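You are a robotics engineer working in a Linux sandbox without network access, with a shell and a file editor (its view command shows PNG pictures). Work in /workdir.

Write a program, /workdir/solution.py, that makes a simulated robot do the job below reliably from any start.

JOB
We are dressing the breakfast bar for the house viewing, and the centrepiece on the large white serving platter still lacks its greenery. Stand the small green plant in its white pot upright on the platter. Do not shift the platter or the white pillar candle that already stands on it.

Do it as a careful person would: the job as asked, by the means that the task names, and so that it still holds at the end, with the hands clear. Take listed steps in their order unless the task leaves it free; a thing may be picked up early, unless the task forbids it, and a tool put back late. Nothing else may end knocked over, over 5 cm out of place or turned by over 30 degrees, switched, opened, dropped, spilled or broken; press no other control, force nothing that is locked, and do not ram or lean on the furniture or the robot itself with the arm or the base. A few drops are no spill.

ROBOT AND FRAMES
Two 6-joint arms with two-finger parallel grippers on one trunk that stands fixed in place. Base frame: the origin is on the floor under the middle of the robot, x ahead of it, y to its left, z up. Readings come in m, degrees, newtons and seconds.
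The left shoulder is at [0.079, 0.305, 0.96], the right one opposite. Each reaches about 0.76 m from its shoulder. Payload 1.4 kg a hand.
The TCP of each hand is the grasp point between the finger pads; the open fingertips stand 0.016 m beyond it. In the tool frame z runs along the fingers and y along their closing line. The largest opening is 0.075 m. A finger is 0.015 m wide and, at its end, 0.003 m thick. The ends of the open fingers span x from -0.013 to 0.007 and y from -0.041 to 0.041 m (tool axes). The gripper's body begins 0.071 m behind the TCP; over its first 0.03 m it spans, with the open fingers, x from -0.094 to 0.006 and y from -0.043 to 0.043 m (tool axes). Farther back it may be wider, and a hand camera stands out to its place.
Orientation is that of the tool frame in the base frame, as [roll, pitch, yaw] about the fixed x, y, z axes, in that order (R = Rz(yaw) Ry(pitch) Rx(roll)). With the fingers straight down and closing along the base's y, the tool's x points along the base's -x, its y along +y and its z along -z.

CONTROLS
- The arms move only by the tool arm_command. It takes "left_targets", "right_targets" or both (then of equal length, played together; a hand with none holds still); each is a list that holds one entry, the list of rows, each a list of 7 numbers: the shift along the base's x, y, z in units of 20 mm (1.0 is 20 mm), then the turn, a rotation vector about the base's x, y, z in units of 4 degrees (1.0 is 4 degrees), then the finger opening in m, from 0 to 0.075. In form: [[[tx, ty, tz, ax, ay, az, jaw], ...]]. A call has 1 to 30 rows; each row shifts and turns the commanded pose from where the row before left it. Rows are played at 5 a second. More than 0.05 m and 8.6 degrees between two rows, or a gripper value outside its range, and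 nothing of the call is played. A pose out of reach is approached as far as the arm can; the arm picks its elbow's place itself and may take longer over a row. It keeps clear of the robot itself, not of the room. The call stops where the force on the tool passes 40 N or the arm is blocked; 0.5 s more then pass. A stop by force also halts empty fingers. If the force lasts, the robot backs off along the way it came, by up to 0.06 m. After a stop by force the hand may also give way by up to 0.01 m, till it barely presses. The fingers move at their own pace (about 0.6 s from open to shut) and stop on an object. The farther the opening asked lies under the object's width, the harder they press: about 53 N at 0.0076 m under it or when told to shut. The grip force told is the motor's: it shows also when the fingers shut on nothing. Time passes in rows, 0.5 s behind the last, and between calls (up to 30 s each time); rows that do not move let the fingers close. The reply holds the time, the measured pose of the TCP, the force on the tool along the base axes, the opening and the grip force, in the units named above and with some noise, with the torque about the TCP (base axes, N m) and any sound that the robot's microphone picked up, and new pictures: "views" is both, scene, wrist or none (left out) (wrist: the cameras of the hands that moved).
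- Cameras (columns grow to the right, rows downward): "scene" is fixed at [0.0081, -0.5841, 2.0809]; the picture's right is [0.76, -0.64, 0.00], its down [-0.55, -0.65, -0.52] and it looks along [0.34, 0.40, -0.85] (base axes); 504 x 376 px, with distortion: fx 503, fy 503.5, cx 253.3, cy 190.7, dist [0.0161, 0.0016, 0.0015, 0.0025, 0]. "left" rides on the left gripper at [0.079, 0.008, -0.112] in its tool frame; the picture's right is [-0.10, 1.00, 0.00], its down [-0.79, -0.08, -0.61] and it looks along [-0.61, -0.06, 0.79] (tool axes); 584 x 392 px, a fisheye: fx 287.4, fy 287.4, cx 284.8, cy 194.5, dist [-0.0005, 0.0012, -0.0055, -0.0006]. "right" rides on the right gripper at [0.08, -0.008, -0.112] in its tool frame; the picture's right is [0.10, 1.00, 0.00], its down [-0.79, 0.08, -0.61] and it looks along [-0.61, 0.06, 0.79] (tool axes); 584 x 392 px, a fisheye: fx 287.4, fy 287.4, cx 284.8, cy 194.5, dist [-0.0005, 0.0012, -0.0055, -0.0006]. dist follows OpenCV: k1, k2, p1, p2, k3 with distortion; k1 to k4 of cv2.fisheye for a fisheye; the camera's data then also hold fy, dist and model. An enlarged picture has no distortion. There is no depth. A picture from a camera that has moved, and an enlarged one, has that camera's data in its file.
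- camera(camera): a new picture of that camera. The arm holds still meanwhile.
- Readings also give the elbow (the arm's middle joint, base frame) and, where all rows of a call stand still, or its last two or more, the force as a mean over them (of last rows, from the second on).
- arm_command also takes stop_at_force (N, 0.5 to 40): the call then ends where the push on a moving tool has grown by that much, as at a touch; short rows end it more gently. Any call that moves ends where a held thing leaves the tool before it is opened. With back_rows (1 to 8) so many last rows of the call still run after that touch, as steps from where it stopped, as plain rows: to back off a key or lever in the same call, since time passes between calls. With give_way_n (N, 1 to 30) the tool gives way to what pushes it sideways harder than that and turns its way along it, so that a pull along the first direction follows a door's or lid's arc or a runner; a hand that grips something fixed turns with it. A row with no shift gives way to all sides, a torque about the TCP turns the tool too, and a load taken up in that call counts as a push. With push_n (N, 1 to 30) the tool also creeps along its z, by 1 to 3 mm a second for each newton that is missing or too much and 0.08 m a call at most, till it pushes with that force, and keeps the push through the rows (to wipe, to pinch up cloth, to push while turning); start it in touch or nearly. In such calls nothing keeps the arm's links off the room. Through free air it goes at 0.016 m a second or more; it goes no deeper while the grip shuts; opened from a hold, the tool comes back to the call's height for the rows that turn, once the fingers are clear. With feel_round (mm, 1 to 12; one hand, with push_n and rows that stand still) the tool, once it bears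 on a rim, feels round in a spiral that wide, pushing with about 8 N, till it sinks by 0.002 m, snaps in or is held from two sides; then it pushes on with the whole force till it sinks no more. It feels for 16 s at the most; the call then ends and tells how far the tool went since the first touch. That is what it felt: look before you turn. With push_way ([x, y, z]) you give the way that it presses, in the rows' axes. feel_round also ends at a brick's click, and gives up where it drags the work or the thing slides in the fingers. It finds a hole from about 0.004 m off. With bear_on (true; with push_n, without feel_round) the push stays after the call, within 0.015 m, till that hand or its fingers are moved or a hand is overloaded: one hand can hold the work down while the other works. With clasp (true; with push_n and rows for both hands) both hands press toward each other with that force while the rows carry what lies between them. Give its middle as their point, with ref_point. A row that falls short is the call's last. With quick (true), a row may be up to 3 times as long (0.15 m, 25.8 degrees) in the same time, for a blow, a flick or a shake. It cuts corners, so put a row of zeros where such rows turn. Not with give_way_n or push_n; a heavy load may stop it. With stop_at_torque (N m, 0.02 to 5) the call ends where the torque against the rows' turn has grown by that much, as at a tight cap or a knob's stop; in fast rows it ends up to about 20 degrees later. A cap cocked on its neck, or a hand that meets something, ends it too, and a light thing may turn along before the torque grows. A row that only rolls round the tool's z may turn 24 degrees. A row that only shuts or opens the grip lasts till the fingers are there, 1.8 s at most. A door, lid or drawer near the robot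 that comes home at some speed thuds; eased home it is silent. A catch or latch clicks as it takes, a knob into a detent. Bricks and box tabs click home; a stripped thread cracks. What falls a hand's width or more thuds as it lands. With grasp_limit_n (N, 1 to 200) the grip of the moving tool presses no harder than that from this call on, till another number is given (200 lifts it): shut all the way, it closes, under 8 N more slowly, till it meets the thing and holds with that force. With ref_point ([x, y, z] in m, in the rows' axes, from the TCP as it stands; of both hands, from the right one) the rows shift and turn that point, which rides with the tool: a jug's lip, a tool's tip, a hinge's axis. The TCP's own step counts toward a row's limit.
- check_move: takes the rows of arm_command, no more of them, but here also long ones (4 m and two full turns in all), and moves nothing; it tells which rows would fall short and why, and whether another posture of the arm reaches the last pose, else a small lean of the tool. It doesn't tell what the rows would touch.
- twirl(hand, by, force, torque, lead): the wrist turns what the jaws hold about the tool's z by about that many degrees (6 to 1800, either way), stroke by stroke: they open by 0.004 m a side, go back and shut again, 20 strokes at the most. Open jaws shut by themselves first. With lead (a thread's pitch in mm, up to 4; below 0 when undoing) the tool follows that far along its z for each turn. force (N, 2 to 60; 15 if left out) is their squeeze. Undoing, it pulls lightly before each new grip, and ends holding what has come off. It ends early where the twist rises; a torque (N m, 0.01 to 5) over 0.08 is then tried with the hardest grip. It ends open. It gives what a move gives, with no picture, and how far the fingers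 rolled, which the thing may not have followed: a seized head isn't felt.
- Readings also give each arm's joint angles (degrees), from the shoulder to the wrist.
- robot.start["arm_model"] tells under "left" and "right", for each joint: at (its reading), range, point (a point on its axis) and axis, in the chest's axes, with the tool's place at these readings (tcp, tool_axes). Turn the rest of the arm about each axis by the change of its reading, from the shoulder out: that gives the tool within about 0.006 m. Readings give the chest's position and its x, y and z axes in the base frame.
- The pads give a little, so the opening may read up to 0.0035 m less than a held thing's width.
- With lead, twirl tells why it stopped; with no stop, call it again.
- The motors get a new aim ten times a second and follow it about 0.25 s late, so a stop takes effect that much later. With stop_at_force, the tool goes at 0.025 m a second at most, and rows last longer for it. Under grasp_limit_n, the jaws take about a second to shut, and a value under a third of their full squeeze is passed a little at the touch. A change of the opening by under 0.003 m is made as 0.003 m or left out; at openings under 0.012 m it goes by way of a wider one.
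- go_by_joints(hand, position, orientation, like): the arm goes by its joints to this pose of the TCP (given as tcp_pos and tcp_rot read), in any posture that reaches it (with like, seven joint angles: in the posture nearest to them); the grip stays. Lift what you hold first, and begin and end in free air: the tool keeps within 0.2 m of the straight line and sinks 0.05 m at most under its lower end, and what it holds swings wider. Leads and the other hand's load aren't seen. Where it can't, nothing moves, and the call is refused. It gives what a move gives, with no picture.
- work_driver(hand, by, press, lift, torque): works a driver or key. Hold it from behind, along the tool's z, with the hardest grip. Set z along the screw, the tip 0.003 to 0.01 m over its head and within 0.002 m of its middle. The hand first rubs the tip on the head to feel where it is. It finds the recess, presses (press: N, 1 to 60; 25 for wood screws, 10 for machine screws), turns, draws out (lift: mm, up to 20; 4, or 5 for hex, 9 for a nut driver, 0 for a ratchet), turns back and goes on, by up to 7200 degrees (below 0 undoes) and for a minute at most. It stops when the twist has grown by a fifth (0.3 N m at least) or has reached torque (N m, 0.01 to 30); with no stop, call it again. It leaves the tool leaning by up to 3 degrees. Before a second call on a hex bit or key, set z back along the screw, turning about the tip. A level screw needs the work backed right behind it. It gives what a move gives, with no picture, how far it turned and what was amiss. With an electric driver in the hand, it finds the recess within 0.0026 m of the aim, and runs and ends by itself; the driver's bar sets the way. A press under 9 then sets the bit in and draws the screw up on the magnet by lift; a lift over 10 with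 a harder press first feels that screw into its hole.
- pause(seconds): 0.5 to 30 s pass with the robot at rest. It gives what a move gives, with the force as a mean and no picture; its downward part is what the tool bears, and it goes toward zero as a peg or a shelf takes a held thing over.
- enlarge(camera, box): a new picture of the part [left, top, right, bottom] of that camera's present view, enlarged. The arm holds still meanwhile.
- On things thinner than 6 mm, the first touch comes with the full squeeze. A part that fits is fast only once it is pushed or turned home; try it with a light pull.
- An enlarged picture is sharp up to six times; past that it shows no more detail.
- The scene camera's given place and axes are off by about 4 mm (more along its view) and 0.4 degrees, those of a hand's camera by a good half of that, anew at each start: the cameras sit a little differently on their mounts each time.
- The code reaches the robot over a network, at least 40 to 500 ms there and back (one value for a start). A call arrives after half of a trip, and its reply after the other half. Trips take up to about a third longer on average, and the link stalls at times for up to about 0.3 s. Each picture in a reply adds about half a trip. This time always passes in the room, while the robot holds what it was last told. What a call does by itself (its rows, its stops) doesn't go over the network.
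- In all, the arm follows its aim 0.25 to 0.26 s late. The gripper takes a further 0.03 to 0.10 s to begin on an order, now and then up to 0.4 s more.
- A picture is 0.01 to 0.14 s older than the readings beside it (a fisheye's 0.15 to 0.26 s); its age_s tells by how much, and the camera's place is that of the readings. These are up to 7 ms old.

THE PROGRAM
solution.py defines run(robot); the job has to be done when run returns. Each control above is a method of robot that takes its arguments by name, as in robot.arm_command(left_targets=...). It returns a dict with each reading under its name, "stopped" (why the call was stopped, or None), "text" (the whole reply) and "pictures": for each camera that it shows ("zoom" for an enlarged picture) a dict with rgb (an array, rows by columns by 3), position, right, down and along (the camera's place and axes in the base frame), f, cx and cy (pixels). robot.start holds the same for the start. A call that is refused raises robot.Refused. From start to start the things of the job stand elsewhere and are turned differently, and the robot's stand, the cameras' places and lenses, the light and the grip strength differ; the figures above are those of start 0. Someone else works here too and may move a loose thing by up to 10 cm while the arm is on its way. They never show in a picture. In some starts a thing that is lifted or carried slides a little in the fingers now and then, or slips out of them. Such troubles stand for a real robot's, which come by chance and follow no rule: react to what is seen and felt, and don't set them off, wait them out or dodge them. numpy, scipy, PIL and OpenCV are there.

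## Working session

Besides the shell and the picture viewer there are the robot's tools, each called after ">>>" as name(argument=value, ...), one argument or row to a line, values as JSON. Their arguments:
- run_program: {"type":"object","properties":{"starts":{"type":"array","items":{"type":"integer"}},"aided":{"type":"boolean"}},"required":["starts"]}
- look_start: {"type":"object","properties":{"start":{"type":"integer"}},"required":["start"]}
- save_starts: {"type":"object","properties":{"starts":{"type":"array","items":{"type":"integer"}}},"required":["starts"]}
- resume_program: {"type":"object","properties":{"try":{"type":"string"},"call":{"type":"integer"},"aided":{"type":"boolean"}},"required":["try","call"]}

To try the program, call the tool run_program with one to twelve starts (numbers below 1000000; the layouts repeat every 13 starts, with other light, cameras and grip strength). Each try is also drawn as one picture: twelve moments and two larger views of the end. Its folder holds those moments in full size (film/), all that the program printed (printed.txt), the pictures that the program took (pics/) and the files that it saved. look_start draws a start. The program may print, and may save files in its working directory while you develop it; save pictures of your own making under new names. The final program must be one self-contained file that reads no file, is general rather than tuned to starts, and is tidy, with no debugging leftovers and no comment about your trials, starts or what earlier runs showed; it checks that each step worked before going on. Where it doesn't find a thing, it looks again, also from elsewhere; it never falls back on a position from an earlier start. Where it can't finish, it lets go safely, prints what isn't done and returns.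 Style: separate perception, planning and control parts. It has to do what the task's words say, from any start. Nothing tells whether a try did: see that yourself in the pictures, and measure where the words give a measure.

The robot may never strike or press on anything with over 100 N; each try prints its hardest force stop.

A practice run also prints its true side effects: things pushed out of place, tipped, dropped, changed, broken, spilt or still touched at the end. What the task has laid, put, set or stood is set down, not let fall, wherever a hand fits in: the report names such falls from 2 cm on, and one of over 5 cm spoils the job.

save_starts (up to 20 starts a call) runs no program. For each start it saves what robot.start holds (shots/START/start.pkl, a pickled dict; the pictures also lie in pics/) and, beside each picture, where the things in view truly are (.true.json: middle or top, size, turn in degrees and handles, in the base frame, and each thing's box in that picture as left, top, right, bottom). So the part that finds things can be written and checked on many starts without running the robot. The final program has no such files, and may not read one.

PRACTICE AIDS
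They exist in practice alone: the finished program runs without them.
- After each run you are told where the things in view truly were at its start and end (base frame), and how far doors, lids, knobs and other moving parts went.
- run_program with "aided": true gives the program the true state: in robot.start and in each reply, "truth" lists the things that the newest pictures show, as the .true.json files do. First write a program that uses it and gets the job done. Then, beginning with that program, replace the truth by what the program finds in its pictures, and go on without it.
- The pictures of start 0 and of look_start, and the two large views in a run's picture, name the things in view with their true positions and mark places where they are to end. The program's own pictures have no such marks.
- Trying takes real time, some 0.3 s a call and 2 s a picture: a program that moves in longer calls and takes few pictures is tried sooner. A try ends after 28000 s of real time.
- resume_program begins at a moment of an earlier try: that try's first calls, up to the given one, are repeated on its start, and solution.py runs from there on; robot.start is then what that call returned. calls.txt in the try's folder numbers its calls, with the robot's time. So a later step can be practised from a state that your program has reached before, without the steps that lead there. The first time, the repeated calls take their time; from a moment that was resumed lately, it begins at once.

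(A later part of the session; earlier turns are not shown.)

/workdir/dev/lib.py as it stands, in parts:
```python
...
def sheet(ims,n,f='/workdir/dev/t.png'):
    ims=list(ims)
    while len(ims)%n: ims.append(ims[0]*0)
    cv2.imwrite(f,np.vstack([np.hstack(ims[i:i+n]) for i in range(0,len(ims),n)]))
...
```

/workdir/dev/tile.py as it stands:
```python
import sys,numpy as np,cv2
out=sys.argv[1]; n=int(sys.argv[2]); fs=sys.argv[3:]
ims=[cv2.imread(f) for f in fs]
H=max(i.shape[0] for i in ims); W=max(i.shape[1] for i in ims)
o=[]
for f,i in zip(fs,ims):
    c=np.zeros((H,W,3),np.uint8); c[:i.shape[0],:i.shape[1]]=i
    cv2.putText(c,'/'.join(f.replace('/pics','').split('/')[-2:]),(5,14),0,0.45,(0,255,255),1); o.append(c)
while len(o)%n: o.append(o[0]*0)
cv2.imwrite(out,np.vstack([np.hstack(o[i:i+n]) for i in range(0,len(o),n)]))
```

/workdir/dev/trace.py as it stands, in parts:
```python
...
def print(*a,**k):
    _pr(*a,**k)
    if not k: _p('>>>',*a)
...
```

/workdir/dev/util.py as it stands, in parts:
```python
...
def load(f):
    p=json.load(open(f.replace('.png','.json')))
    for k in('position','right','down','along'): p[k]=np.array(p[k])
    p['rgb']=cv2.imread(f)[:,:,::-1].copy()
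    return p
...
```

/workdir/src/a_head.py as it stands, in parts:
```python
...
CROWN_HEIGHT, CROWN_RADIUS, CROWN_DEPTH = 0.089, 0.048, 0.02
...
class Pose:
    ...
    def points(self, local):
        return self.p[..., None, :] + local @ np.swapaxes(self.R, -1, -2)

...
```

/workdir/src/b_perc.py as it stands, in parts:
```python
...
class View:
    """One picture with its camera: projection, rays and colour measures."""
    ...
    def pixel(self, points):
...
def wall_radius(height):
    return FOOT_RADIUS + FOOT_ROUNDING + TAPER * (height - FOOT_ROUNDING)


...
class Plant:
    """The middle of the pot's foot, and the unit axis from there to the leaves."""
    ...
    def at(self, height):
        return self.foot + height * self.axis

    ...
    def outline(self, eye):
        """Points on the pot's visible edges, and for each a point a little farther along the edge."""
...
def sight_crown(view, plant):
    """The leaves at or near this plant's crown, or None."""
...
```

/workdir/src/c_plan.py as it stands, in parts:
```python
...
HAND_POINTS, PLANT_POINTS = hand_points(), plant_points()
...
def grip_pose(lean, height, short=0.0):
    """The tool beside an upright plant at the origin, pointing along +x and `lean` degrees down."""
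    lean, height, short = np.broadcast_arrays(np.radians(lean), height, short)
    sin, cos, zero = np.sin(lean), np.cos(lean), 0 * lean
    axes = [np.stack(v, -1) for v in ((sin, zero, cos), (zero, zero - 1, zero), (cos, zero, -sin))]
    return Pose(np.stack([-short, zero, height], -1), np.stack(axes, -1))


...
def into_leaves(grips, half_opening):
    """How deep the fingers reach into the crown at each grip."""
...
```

```bash
cd /workdir && cut -c1-170 runs/025_start115/trace.txt | grep -v "^.\{8\} learn" | head -190
```

```text
  3   6s sight_platter 0.92 0.92 [ 567.5 -164.6]
  4   6s sight_platter 0.92 0.92 [ 567.3 -163.7]
  4   6s sight_candle 0.77 [  0. -48.]
  6   6s sight_plant 0.76 0.98 n32 (513 208) tilt 0/-101 | true 517 210 z0 yaw -106 tilt 0
  7   6s find_trinkets [(660, 192), (796, 208)]
  7   6s pick l lean 49 h 30 s 4 hd 60 roll -0 slack 25 cost 13.6 (513 208) tilt 0/-101
 11  23s sight_plant 0.38 0.82 n1 (514 207) tilt 0/-78 | true 517 210 z0 yaw -106 tilt 0
 11  23s pick l lean 49 h 30 s 4 hd 60 roll -0 slack 25 cost 12.8 (514 207) tilt 0/-78
 13  28s sight_crown [ -3.1 -11.5  -0. ] w0.84 h0.74 | true 517 210 z0 yaw -106 tilt 0
 15  30s settle miss [-0.9 -0.4  1.3] 0.3 F [-2.  2.  2.]
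 16  33s set_jaw gap 47.2
 17  33s sight_crown [ 3.1 -1.4 -0. ] w0.78 h0.80 | true 521 218 z0 yaw -109 tilt 0
 17  33s put [lean 42 h 31 s 9] l lean 48 h 33 s 6 hd 36 roll 0 slack 22 cost 9.1 (467 46) tilt 0/0
 19  36s sight_crown [ -5.2 -10.6   1.3] w0.82 h0.84 | true 509 141 z6 yaw -120 tilt 1
 19  36s update gap 47.2 dz 0.0 tilt 3
 19  36s put [lean 46 h 31 s 9] l lean 49 h 33 s 8 hd 36 roll 0 slack 22 cost 8.2 (467 46) tilt 0/0
 21  39s sight_crown [-6.4 -9.5  1.5] w0.82 h0.83 | true 492 84 z9 yaw -128 tilt 2
 21  39s update gap 47.2 dz 0.0 tilt 4
 21  39s put [lean 46 h 31 s 9] l lean 49 h 33 s 8 hd 36 roll 0 slack 22 cost 8.1 (467 46) tilt 0/0
 23  41s sight_crown [-7.2 -9.1  1.5] w0.82 h0.83 | true 476 52 z8 yaw -133 tilt 2
 23  41s update gap 47.2 dz 0.0 tilt 4
 23  41s put [lean 46 h 31 s 9] l lean 49 h 33 s 8 hd 36 roll 0 slack 22 cost 8.1 (467 46) tilt 0/0
 26  44s sight_crown [-7.3 -9.4  1.2] w0.82 h0.83 | true 475 54 z0 yaw -133 tilt 0
 26  44s update gap 47.2 dz 0.0 tilt 3
 26  44s release  | true 475 54 z0 yaw -133 tilt 0 lag 5.8 F [ 1. -1.  2.]
 27  46s set_jaw gap 54.2
 28  47s set_jaw gap 75.1
 31  51s sight_plant 0.85 0.97 n32 (471 54) tilt 0/-94 | true 476 55 z0 yaw -134 tilt 0
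 31  51s pick r lean 46 h 42 s 4 hd -20 roll -0 slack 10 cost 9.1 (471 54) tilt 0/-94
 37  77s sight_plant 0.08 0.08 n1 (472 51) tilt 0/-105 | true 529 -9 z1 yaw -129 tilt 3
 37  77s >>> Trying again: the plant is not where it was seen.
 39  77s sight_plant 0.84 0.94 n32 (522 -9) tilt 0/-129 | true 526 -9 z0 yaw -130 tilt 0
 39  77s pick r lean 46 h 46 s 4 hd -28 roll -0 slack 9 cost 9.2 (522 -9) tilt 0/-129
 42  84s sight_plant 0.57 0.98 n1 (521 -8) tilt 0/-103 | true 526 -9 z0 yaw -130 tilt 0
 42  84s pick r lean 49 h 38 s 4 hd -32 roll -0 slack 13 cost 8.8 (521 -8) tilt 0/-103
 44  88s sight_crown [-9.8  0.5 -0. ] w0.82 h0.82 | true 526 -9 z0 yaw -130 tilt 0
 47  92s settle miss [0.9 0.8 1.7] 0.4 F [4. 6. 0.]
 48  94s set_jaw gap 51.5
 49  94s sight_crown [-3.5 -0.3 -0. ] w0.80 h0.83 | true 529 -8 z0 yaw -132 tilt 1
 49  94s put [lean 46 h 39 s 8] r lean 49 h 40 s 6 hd -44 roll 0 slack 16 cost 1.0 (560 -110) tilt 0/0
 51  97s sight_platter 0.55 0.75 [ 567.2 -163.8]
 52  97s sight_crown [ 16.1 -13.6  -1.5] w0.58 h0.26 | true 565 -93 z0 yaw -131 tilt 76
 52  97s update gap 51.3 dz 6.2 tilt 83
 52  97s put [lean -33 h 41 s -2] none
 52  97s >>> Trying again: the plant cannot be set down as it is held.
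 52  97s release  | true 565 -93 z0 yaw -131 tilt 76 lag -7.3 F [ 1.  2. -1.]
 54 101s set_jaw gap 58.3
 55 102s set_jaw gap 75.1
 58 106s sight_plant 0.57 0.88 n32 (572 -78) tilt 84/-45 | true 564 -101 z-10 yaw -137 tilt 86
 58 106s pick r lean 40 h 47 s 4 hd 89 roll -32 slack 11 cost 20.7 (572 -78) tilt 84/-45
 62 116s sight_plant 0.53 0.73 n5 (569 -89) tilt 85/-46 | true 564 -101 z-10 yaw -137 tilt 86
 62 116s pick r lean 40 h 47 s 4 hd 89 roll -32 slack 11 cost 20.3 (569 -89) tilt 85/-46
 65 119s sight_plant 0.09 0.22 n5 (562 -93) tilt 84/-70 | true 564 -101 z-10 yaw -137 tilt 86
 65 119s >>> Trying again: the plant is not where it was seen.
 67 119s sight_plant 0.48 0.79 n32 (572 -78) tilt 84/-45 | true 564 -101 z-10 yaw -137 tilt 86
 72 132s sight_plant 0.46 0.79 n32 (572 -78) tilt 84/-45 | true 564 -101 z-10 yaw -137 tilt 86
 76 141s sight_plant 0.65 0.90 n32 (625 -188) tilt 78/134 | true 564 -101 z-10 yaw -137 tilt 86
 76 141s pick none
 76 141s >>> Trying again: the plant seems to be out of reach.
 78 141s sight_plant 0.46 0.78 n32 (572 -78) tilt 84/-45 | true 564 -101 z-10 yaw -137 tilt 86
 80 141s sight_plant 0.63 0.91 n32 (625 -187) tilt 78/134 | true 564 -101 z-10 yaw -137 tilt 86
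 80 141s pick none
 80 141s >>> Trying again: the plant seems to be out of reach.
 82 141s sight_plant 0.47 0.78 n32 (572 -78) tilt 84/-45 | true 564 -101 z-10 yaw -137 tilt 86
 84 141s sight_plant 0.65 0.93 n32 (625 -187) tilt 78/134 | true 564 -101 z-10 yaw -137 tilt 86
 84 141s pick none
 84 141s >>> Trying again: the plant seems to be out of reach.
 86 141s sight_plant 0.47 0.79 n32 (572 -78) tilt 84/-45 | true 564 -101 z-10 yaw -137 tilt 86
 88 141s sight_plant 0.65 0.90 n32 (625 -188) tilt 78/134 | true 564 -101 z-10 yaw -137 tilt 86
 92 159s sight_plant 0.47 0.79 n32 (572 -78) tilt 84/-45 | true 564 -101 z-10 yaw -137 tilt 86
 96 168s sight_plant 0.64 0.96 n32 (625 -186) tilt 78/134 | true 564 -101 z-10 yaw -137 tilt 86
104 192s sight_plant 0.58 0.76 n32 (565 -92) tilt 84/-46 | true 564 -101 z-10 yaw -137 tilt 86
104 192s pick r lean 40 h 47 s 4 hd 88 roll -32 slack 10 cost 23.2 (565 -92) tilt 84/-46
108 203s sight_plant 0.37 0.46 n5 (564 -90) tilt 82/-53 | true 564 -101 z-10 yaw -137 tilt 86
108 203s >>> Trying again: the plant is not where it was seen.
110 203s sight_plant 0.48 0.84 n32 (572 -78) tilt 84/-45 | true 564 -101 z-10 yaw -137 tilt 86
115 217s sight_plant 0.46 0.82 n32 (572 -78) tilt 84/-45 | true 564 -101 z-10 yaw -137 tilt 86
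119 226s sight_plant 0.64 0.93 n32 (622 -186) tilt 78/134 | true 564 -101 z-10 yaw -137 tilt 86
127 249s sight_plant 0.60 0.73 n32 (565 -92) tilt 84/-46 | true 564 -101 z-10 yaw -137 tilt 86
130 256s sight_plant 0.57 0.98 n32 (566 -83) tilt 84/-48 | true 564 -101 z-10 yaw -137 tilt 86
130 256s pick r lean 40 h 47 s 4 hd 91 roll -32 slack 4 cost 22.7 (566 -83) tilt 84/-48
134 268s sight_plant 0.76 0.88 n5 (569 -87) tilt 85/-46 | true 564 -101 z-10 yaw -137 tilt 86
134 268s pick r lean 40 h 47 s 4 hd 91 roll -32 slack 5 cost 24.6 (569 -87) tilt 85/-46
136 273s sight_crown [-6.4 -5.6  5.4] w0.66 h0.73 | true 564 -101 z-10 yaw -137 tilt 86
137 275s >>> Trying again: the right hand did not get where it was sent.
137 275s release  | true 564 -101 z-10 yaw -137 tilt 86 lag 0.0 F [-2. -2.  5.]
138 276s set_jaw gap 75.1
141 280s sight_plant 0.51 0.77 n32 (576 -75) tilt 84/-43 | true 568 -99 z-9 yaw -135 tilt 86
141 280s pick r lean 10 h 40 s -0 hd 59 roll -24 slack 12 cost 29.4 (576 -75) tilt 84/-43
144 286s sight_plant 0.73 0.87 n5 (573 -78) tilt 85/-43 | true 568 -99 z-9 yaw -135 tilt 86
144 286s pick r lean 10 h 40 s 0 hd 60 roll -24 slack 8 cost 29.3 (573 -78) tilt 85/-43
146 290s sight_crown [-13.   -0.6   0.7] w0.85 h0.53 | true 568 -99 z-9 yaw -135 tilt 86
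149 294s settle miss [-2.2  0.  -0.6] 0.6 F [10.  4.  3.]
150 296s set_jaw gap 52.9
151 296s put [lean 10 h 39 s -0] r lean 7 h 40 s 2 hd -0 roll -20 slack 19 cost 24.2 (468 45) tilt 68/-60
153 300s sight_platter 0.33 0.50 [ 567.3 -163.7]
154 300s update gap 52.9 dz -0.4 tilt 76
154 300s put [lean 10 h 39 s -1] r lean 7 h 40 s 1 hd -0 roll -20 slack 17 cost 24.2 (468 45) tilt 68/-60
156 303s update gap 52.9 dz -0.4 tilt 69
156 303s put [lean 10 h 39 s -1] r lean 7 h 40 s 1 hd -0 roll -20 slack 17 cost 24.0 (468 45) tilt 68/-60
158 305s update gap 52.9 dz -0.4 tilt 65
158 305s put [lean 10 h 39 s -1] r lean 7 h 40 s 1 hd -0 roll -20 slack 17 cost 23.9 (468 45) tilt 68/-60
161 308s update gap 52.9 dz -0.4 tilt 63
161 308s release  | true 472 39 z-19 yaw -149 tilt 72 lag 16.4 F [-2. -3.  3.]
163 311s set_jaw gap 59.8
164 312s set_jaw gap 74.9
167 316s sight_plant 0.97 1.00 n32 (473 39) tilt 74/-58 | true 471 36 z-21 yaw -148 tilt 74
167 316s pick r lean 46 h 42 s 4 hd 97 roll -19 slack 21 cost 8.3 (473 39) tilt 74/-58
170 323s sight_plant 0.68 0.73 n5 (472 52) tilt 74/-56 | true 471 36 z-21 yaw -148 tilt 74
170 323s pick r lean 46 h 42 s 4 hd 99 roll -19 slack 17 cost 8.4 (472 52) tilt 74/-56
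172 329s sight_crown [-9.8 -4.2  6.9] w0.86 h0.93 | true 471 36 z-21 yaw -148 tilt 74
173 330s settle miss [-1.  -0.6  0.9] 0.2 F [-1.  0.  4.]
174 333s set_jaw gap 48.1
175 333s sight_crown [-9.  -5.3  2.4] w0.90 h1.04 | true 476 31 z-21 yaw -156 tilt 74
175 333s put [lean 44 h 40 s 6] r lean 47 h 42 s 4 hd -44 roll 0 slack 20 cost 2.2 (540 -117) tilt 0/0
177 336s sight_crown [ 10.9  -5.9 -17.9] w0.73 h0.55 | true 504 6 z-18 yaw -149 tilt 78
177 336s update gap 43.6 dz 0.0 tilt 97
177 336s put [lean 3 h 37 s 2] r lean 3 h 38 s 2 hd -6 roll -20 slack 15 cost 25.9 (468 45) tilt 68/-60
178 338s >>> Trying again: stopped in row 6 (right hand): the held thing left the tool; the commanded pose is now the measured one.
178 338s release  | true 504 6 z-18 yaw -149 tilt 78 lag 0.0 F [1. 0. 0.]
179 340s set_jaw gap 75.1
182 344s sight_plant 0.93 0.99 n32 (519 24) tilt 75/-70 | true 515 23 z-20 yaw -166 tilt 76
182 344s pick r lean 46 h 42 s 4 hd 86 roll -19 slack 14 cost 8.2 (519 24) tilt 75/-70
185 348s sight_plant 0.72 0.65 n5 (521 31) tilt 75/-71 | true 515 23 z-20 yaw -166 tilt 76
185 348s pick r lean 46 h 42 s 4 hd 85 roll -19 slack 13 cost 8.5 (521 31) tilt 75/-71
188 351s sight_plant 0.68 0.88 n5 (515 26) tilt 76/-68 | true 515 23 z-20 yaw -166 tilt 76
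188 351s pick r lean 46 h 42 s 4 hd 88 roll -19 slack 15 cost 9.1 (515 26) tilt 76/-68
190 355s sight_crown [-6.8  0.2 10.9] w0.82 h0.85 | true 515 23 z-20 yaw -166 tilt 76
193 360s settle miss [1.4 0.9 5. ] 0.7 F [-1.  0.  5.]
194 362s set_jaw gap 51.7
195 362s sight_crown [-3.2  0.3  5.9] w0.84 h0.86 | true 524 22 z-20 yaw -159 tilt 76
195 362s put [lean 42 h 42 s 8] r lean 45 h 46 s 5 hd -44 roll 0 slack 20 cost 2.4 (553 -112) tilt 0/0
197 365s sight_platter 0.21 0.43 [ 567.2 -163.7]
198 365s sight_crown [-7.2  3.3  9.4] w0.86 h0.87 | true 538 -26 z7 yaw -169 tilt 57
198 365s update gap 51.7 dz 0.7 tilt 58
198 365s put [lean 44 h 42 s 8] r lean 47 h 43 s 6 hd -44 roll 0 slack 20 cost 1.5 (553 -112) tilt 0/0
200 368s sight_platter 0.36 0.73 [ 567.3 -163.8]
201 368s sight_crown [-8.7  6.5  6.7] w0.86 h0.88 | true 544 -71 z29 yaw -176 tilt 36
201 368s update gap 51.7 dz 1.7 tilt 37
201 368s put [lean 45 h 42 s 9] r lean 48 h 44 s 7 hd -44 roll 0 slack 20 cost 1.2 (553 -112) tilt 0/0
203 371s sight_platter 0.48 0.83 [ 567.3 -163.7]
204 371s sight_crown [-9.1  8.6  3.1] w0.87 h0.88 | true 557 -108 z27 yaw -179 tilt 13
204 371s update gap 51.7 dz 3.1 tilt 14
204 371s put [lean 45 h 43 s 11] r lean 48 h 44 s 8 hd -44 roll 0 slack 20 cost 1.0 (553 -112) tilt 0/0
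206 374s sight_platter 0.57 0.70 [ 567.3 -163.7]
207 374s sight_crown [-9.2  9.   1.4] w0.87 h0.88 | true 558 -118 z22 yaw -179 tilt 6
207 374s update gap 51.7 dz 3.8 tilt 4
207 374s put [lean 45 h 43 s 11] r lean 48 h 44 s 9 hd -44 roll 0 slack 20 cost 0.9 (553 -112) tilt 0/0
210 376s sight_crown [-9.1  8.9  1.2] w0.87 h0.89 | true 559 -117 z7 yaw -180 tilt 6
210 376s update gap 51.7 dz 3.8 tilt 2
210 376s release  | true 559 -117 z7 yaw -180 tilt 6 lag 2.2 F [-1. -3.  1.]
211 378s set_jaw gap 58.7
212 380s set_jaw gap 74.7
214 384s sight_crown [-20.2  15.7   0. ] w1.00 h0.43 | true 556 -115 z5 yaw 172 tilt 0
218 396s sight_crown [-4.5  2.  -1.2] w0.84 h0.61 | true 556 -115 z5 yaw 172 tilt 0
218 396s >>> Done: the plant stands on the platter.
```

```bash
cd /workdir && ls runs/025_start115/ov170* runs/025_start115/ov065* runs/025_start1/ov113* runs/025_start1/ov044* runs/025_start8/ov032* runs/025_start8/ov077* ; f(){ ls $1* | head -1; }; python3 dev/tile.py /tmp/a.png 3 $(f runs/025_start115/ov170) $(f runs/025_start115/ov065) $(f runs/025_start1/ov113) $(f runs/025_start1/ov044) $(f runs/025_start8/ov032) $(f runs/025_start8/ov077)
```

```text
runs/025_start1/ov044_05.png
runs/025_start1/ov113_24.png
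runs/025_start1/ov113_25.png
runs/025_start1/ov113_26.png
runs/025_start115/ov065_08.png
runs/025_start115/ov065_09.png
runs/025_start115/ov065_10.png
runs/025_start115/ov170_41.png
runs/025_start115/ov170_42.png
runs/025_start8/ov032_04.png
runs/025_start8/ov032_05.png
runs/025_start8/ov077_17.png
runs/025_start8/ov077_18.png
runs/025_start8/ov077_19.png
```

View /tmp/a.png

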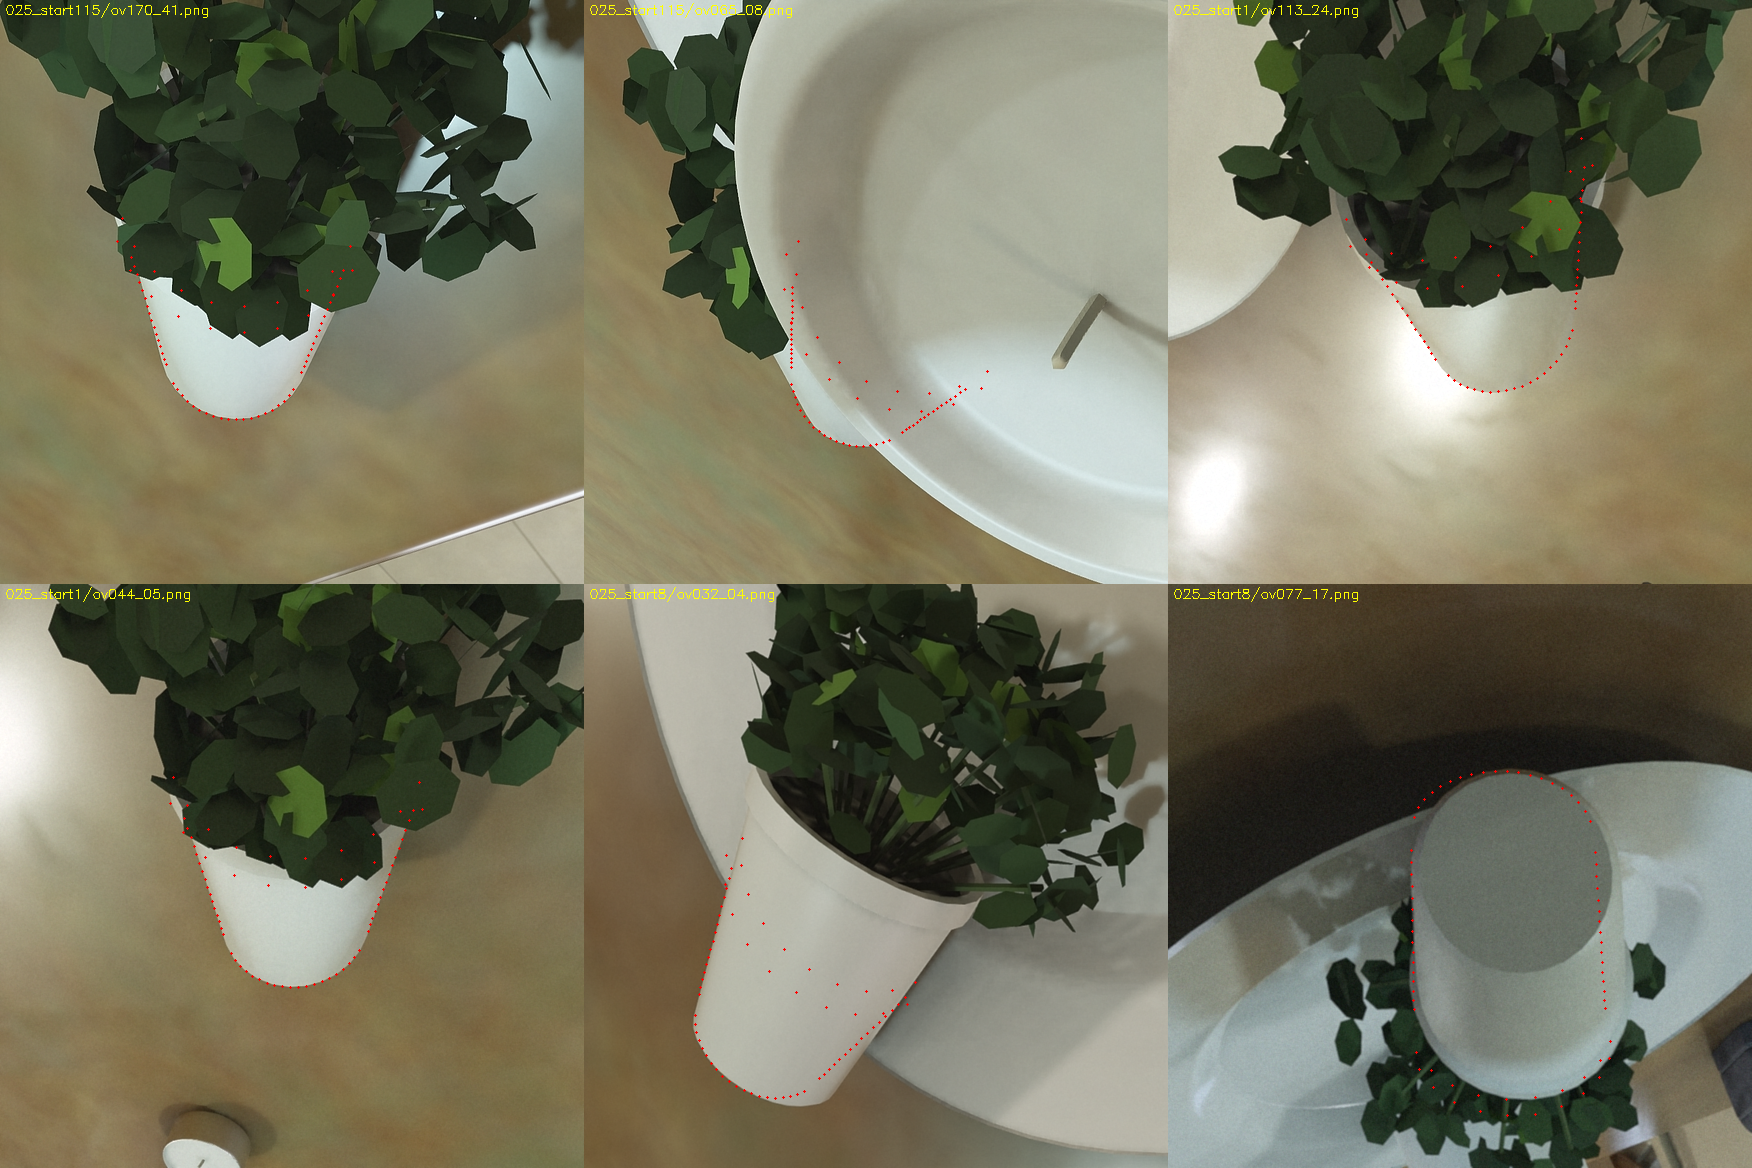

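```bash
cd /workdir && cp -r src bak/src_ctx5 && cat dev/lib.py | head -50 && cd dev && python3 - <<'E'
from lib import *
print('rows lean, cols h=34..46: depth closed / open (s=4)')
for lean in (31,34,37,40,43,46,49,52):
    g=grip_pose(lean,np.arange(.034,.047,.004),.004)
    print(lean,(into_leaves(g,wall_radius(.04))*1000).round(1),(into_leaves(g,.0375)*1000).round(1),'heel',(g.points(HAND_POINTS)[...,2].min(-1)*1000).round(0))
E
```

```text
import json,pickle,glob,sys,time,os
_src=''.join(open(f).read() for f in sorted(glob.glob('/workdir/src/*.py')))
exec(compile(_src,'src','exec'))
np.set_printoptions(precision=3,suppress=True,linewidth=170)
def loadp(f):
    p=json.load(open(f.replace('.png','.json'))); p['rgb']=cv2.imread(f)[:,:,::-1].copy(); return p
def loadv(f): return View(loadp(f))
def startof(n): return pickle.load(open(f'/workdir/shots/{n}/start.pkl','rb'))
def crop(view,c,half,pts=(),size=300,label=''):
    u=view.pixel(c); k=size/2/(half*view.scale(c)); M=np.array([[k,0,size/2-k*u[0]],[0,k,size/2-k*u[1]]])
    im=cv2.warpAffine(np.ascontiguousarray(view.rgb[:,:,::-1]),M,(size,size),flags=cv2.INTER_CUBIC)
    for P,col in zip(pts,((0,0,255),(255,255,0),(0,255,255))):
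        for a in view.pixel(P)@M[:,:2].T+M[:,2]: cv2.circle(im,(int(round(a[0])),int(round(a[1]))),1,col,-1)
    cv2.putText(im,label,(3,12),0,.4,(0,255,255),1)
    return im
def sheet(ims,n,f='/workdir/dev/t.png'):
    ims=list(ims)
    while len(ims)%n: ims.append(ims[0]*0)
    cv2.imwrite(f,np.vstack([np.hstack(ims[i:i+n]) for i in range(0,len(ims),n)]))
LAY={0:(.641,.074,164,.57,-.17),1:(.669,.183,-171,.57,-.07),2:(.42,.138,-64,.52,-.12),3:(.443,.053,-173,.57,-.22),4:(.488,.301,-138,.57,-.07),5:(.479,.115,0,.57,-.17),6:(.548,.048,170,.52,-.22),7:(.547,.161,84,.57,-.17),8:(.481,.025,-147,.57,-.22),9:(.472,.019,-92,.57,-.27),10:(.433,.135,95,.57,-.12),11:(.515,.202,-106,.57,-.17),12:(.542,.068,-18,.57,-.27)}
class Fake:
    def __init__(s,n): s.start=startof(n)
def world(n):
    x,y,yaw,px,py=LAY[n]; r=Fake(n); arms=[Arm(r,h) for h in HANDS]
    S=Surface(Round(np.array([px,py,RIM_Z]),PLATTER_RADIUS),Round(np.array([px,py-.048,CANDLE_TOP]),CANDLE_RADIUS),(Round(np.array([px+.09,py+.36,TRINKET_TOP]),.019),))
    return arms,S,Plant(np.array([x,y,.9])-.008*level(np.array(yaw)),UP)
def gtxt(g): return 'lean %.0f h %.0f s %.0f'%(np.degrees(np.arctan2(-g.R[2,2],g.R[0,2])),g.p[2]*1000,-g.p[0]*1000)
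def mtxt(m):
    q,sl=m.arm.reach(m.hold); z=m.hold.R[:,2]
    return '%s %s hd %.0f pitch %.0f roll %.0f j6 %.0f slack %.0f cost %.1f at (%.3f %.3f) tilt %.0f/%.0f'%(m.arm.hand[0],gtxt(grip_on(m.plant,m.hold)),heading_of(z),np.degrees(np.arcsin(-z[2])),np.degrees(np.arcsin(m.hold.R[2,1])),np.degrees(q[5]),sl,m.cost,*m.plant.foot[:2],m.plant.tilt,heading_of(m.plant.axis))
rows lean, cols h=34..46: depth closed / open (s=4)
31 [0. 0. 0. 0.] [0. 0. 0. 0.] heel [-19. -15. -11.  -7.]
34 [0.  0.  0.  1.4] [0. 0. 0. 0.] heel [-15. -11.  -7.  -3.]
37 [0.  0.  0.8 4.4] [0. 0. 0. 0.] heel [-10.  -6.  -2.   2.]
40 [0.  0.3 4.  7.3] [0. 0. 0. 0.] heel [-5. -1.  3.  7.]
43 [0.  3.4 6.8 9.9] [0.  0.  0.  0.4] heel [-0.  4.  8. 12.]
46 [ 3.3  6.1  8.9 11.5] [0.  0.  0.  1.8] heel [ 5.  9. 13. 17.]
49 [ 6.4  8.9 11.3 13.6] [0.  0.  1.6 3.4] heel [10. 14. 18. 22.]
52 [ 9.2 11.  13.1 15. ] [0.  1.4 3.1 4.5] heel [15. 19. 23. 27.]
```

```bash
cd /workdir && cat > dev/t12.py <<'E'
from lib import *
def dumps(d):
    out=[]
    with open(d+'/dump.pkl','rb') as f:
        while True:
            try: out.append(pickle.load(f))
            except EOFError: return out
ims=[]
for d in sorted(glob.glob('/workdir/runs/025_*')):
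    D=[x for x in dumps(d) if x['kind']=='crown'][-2:]
    for x in D:
        v=View(x['view']); p=Plant(x['foot'],x['axis']); c=sight_crown(v,p)
        print(d[-8:],'%.0f'%(1000*np.linalg.norm(c.offset)),'%.2f %.2f'%(c.width,c.height),end=' | ')
        im=np.ascontiguousarray(v.rgb[:,:,::-1]).copy()
        for u in v.pixel(np.vstack([p.outline(v.eye)[0],p.at(CROWN_HEIGHT)])): cv2.circle(im,tuple(int(a) for a in u),2,(0,0,255),-1)
        ims.append(cv2.resize(im,(380,270)))
    print()
sheet(ims[:12],4)
E
cd dev && python3 t12.py
```

```text
5_start1 19 0.89 0.54 | 5_start1 10 0.84 0.74 | 
start101 5 0.83 0.51 | start101 8 0.88 0.64 | 
start109 22 0.86 0.41 | start109 7 0.86 0.59 | 
start110 22 0.94 0.43 | start110 3 0.87 0.68 | 
start111 33 0.63 0.17 | start111 5 0.80 0.63 | 
start112 28 0.93 0.37 | start112 13 0.84 0.77 | 
start113 26 0.91 0.41 | start113 15 0.86 0.80 | 
start114 18 0.84 0.48 | start114 7 0.87 0.62 | 
start115 26 1.00 0.43 | start115 5 0.84 0.61 | 
start117 33 0.76 0.27 | start117 13 0.86 0.71 | 
start118 21 0.86 0.44 | start118 16 0.89 0.70 | 
5_start8 24 0.90 0.36 | 5_start8 4 0.88 0.60 | 
```

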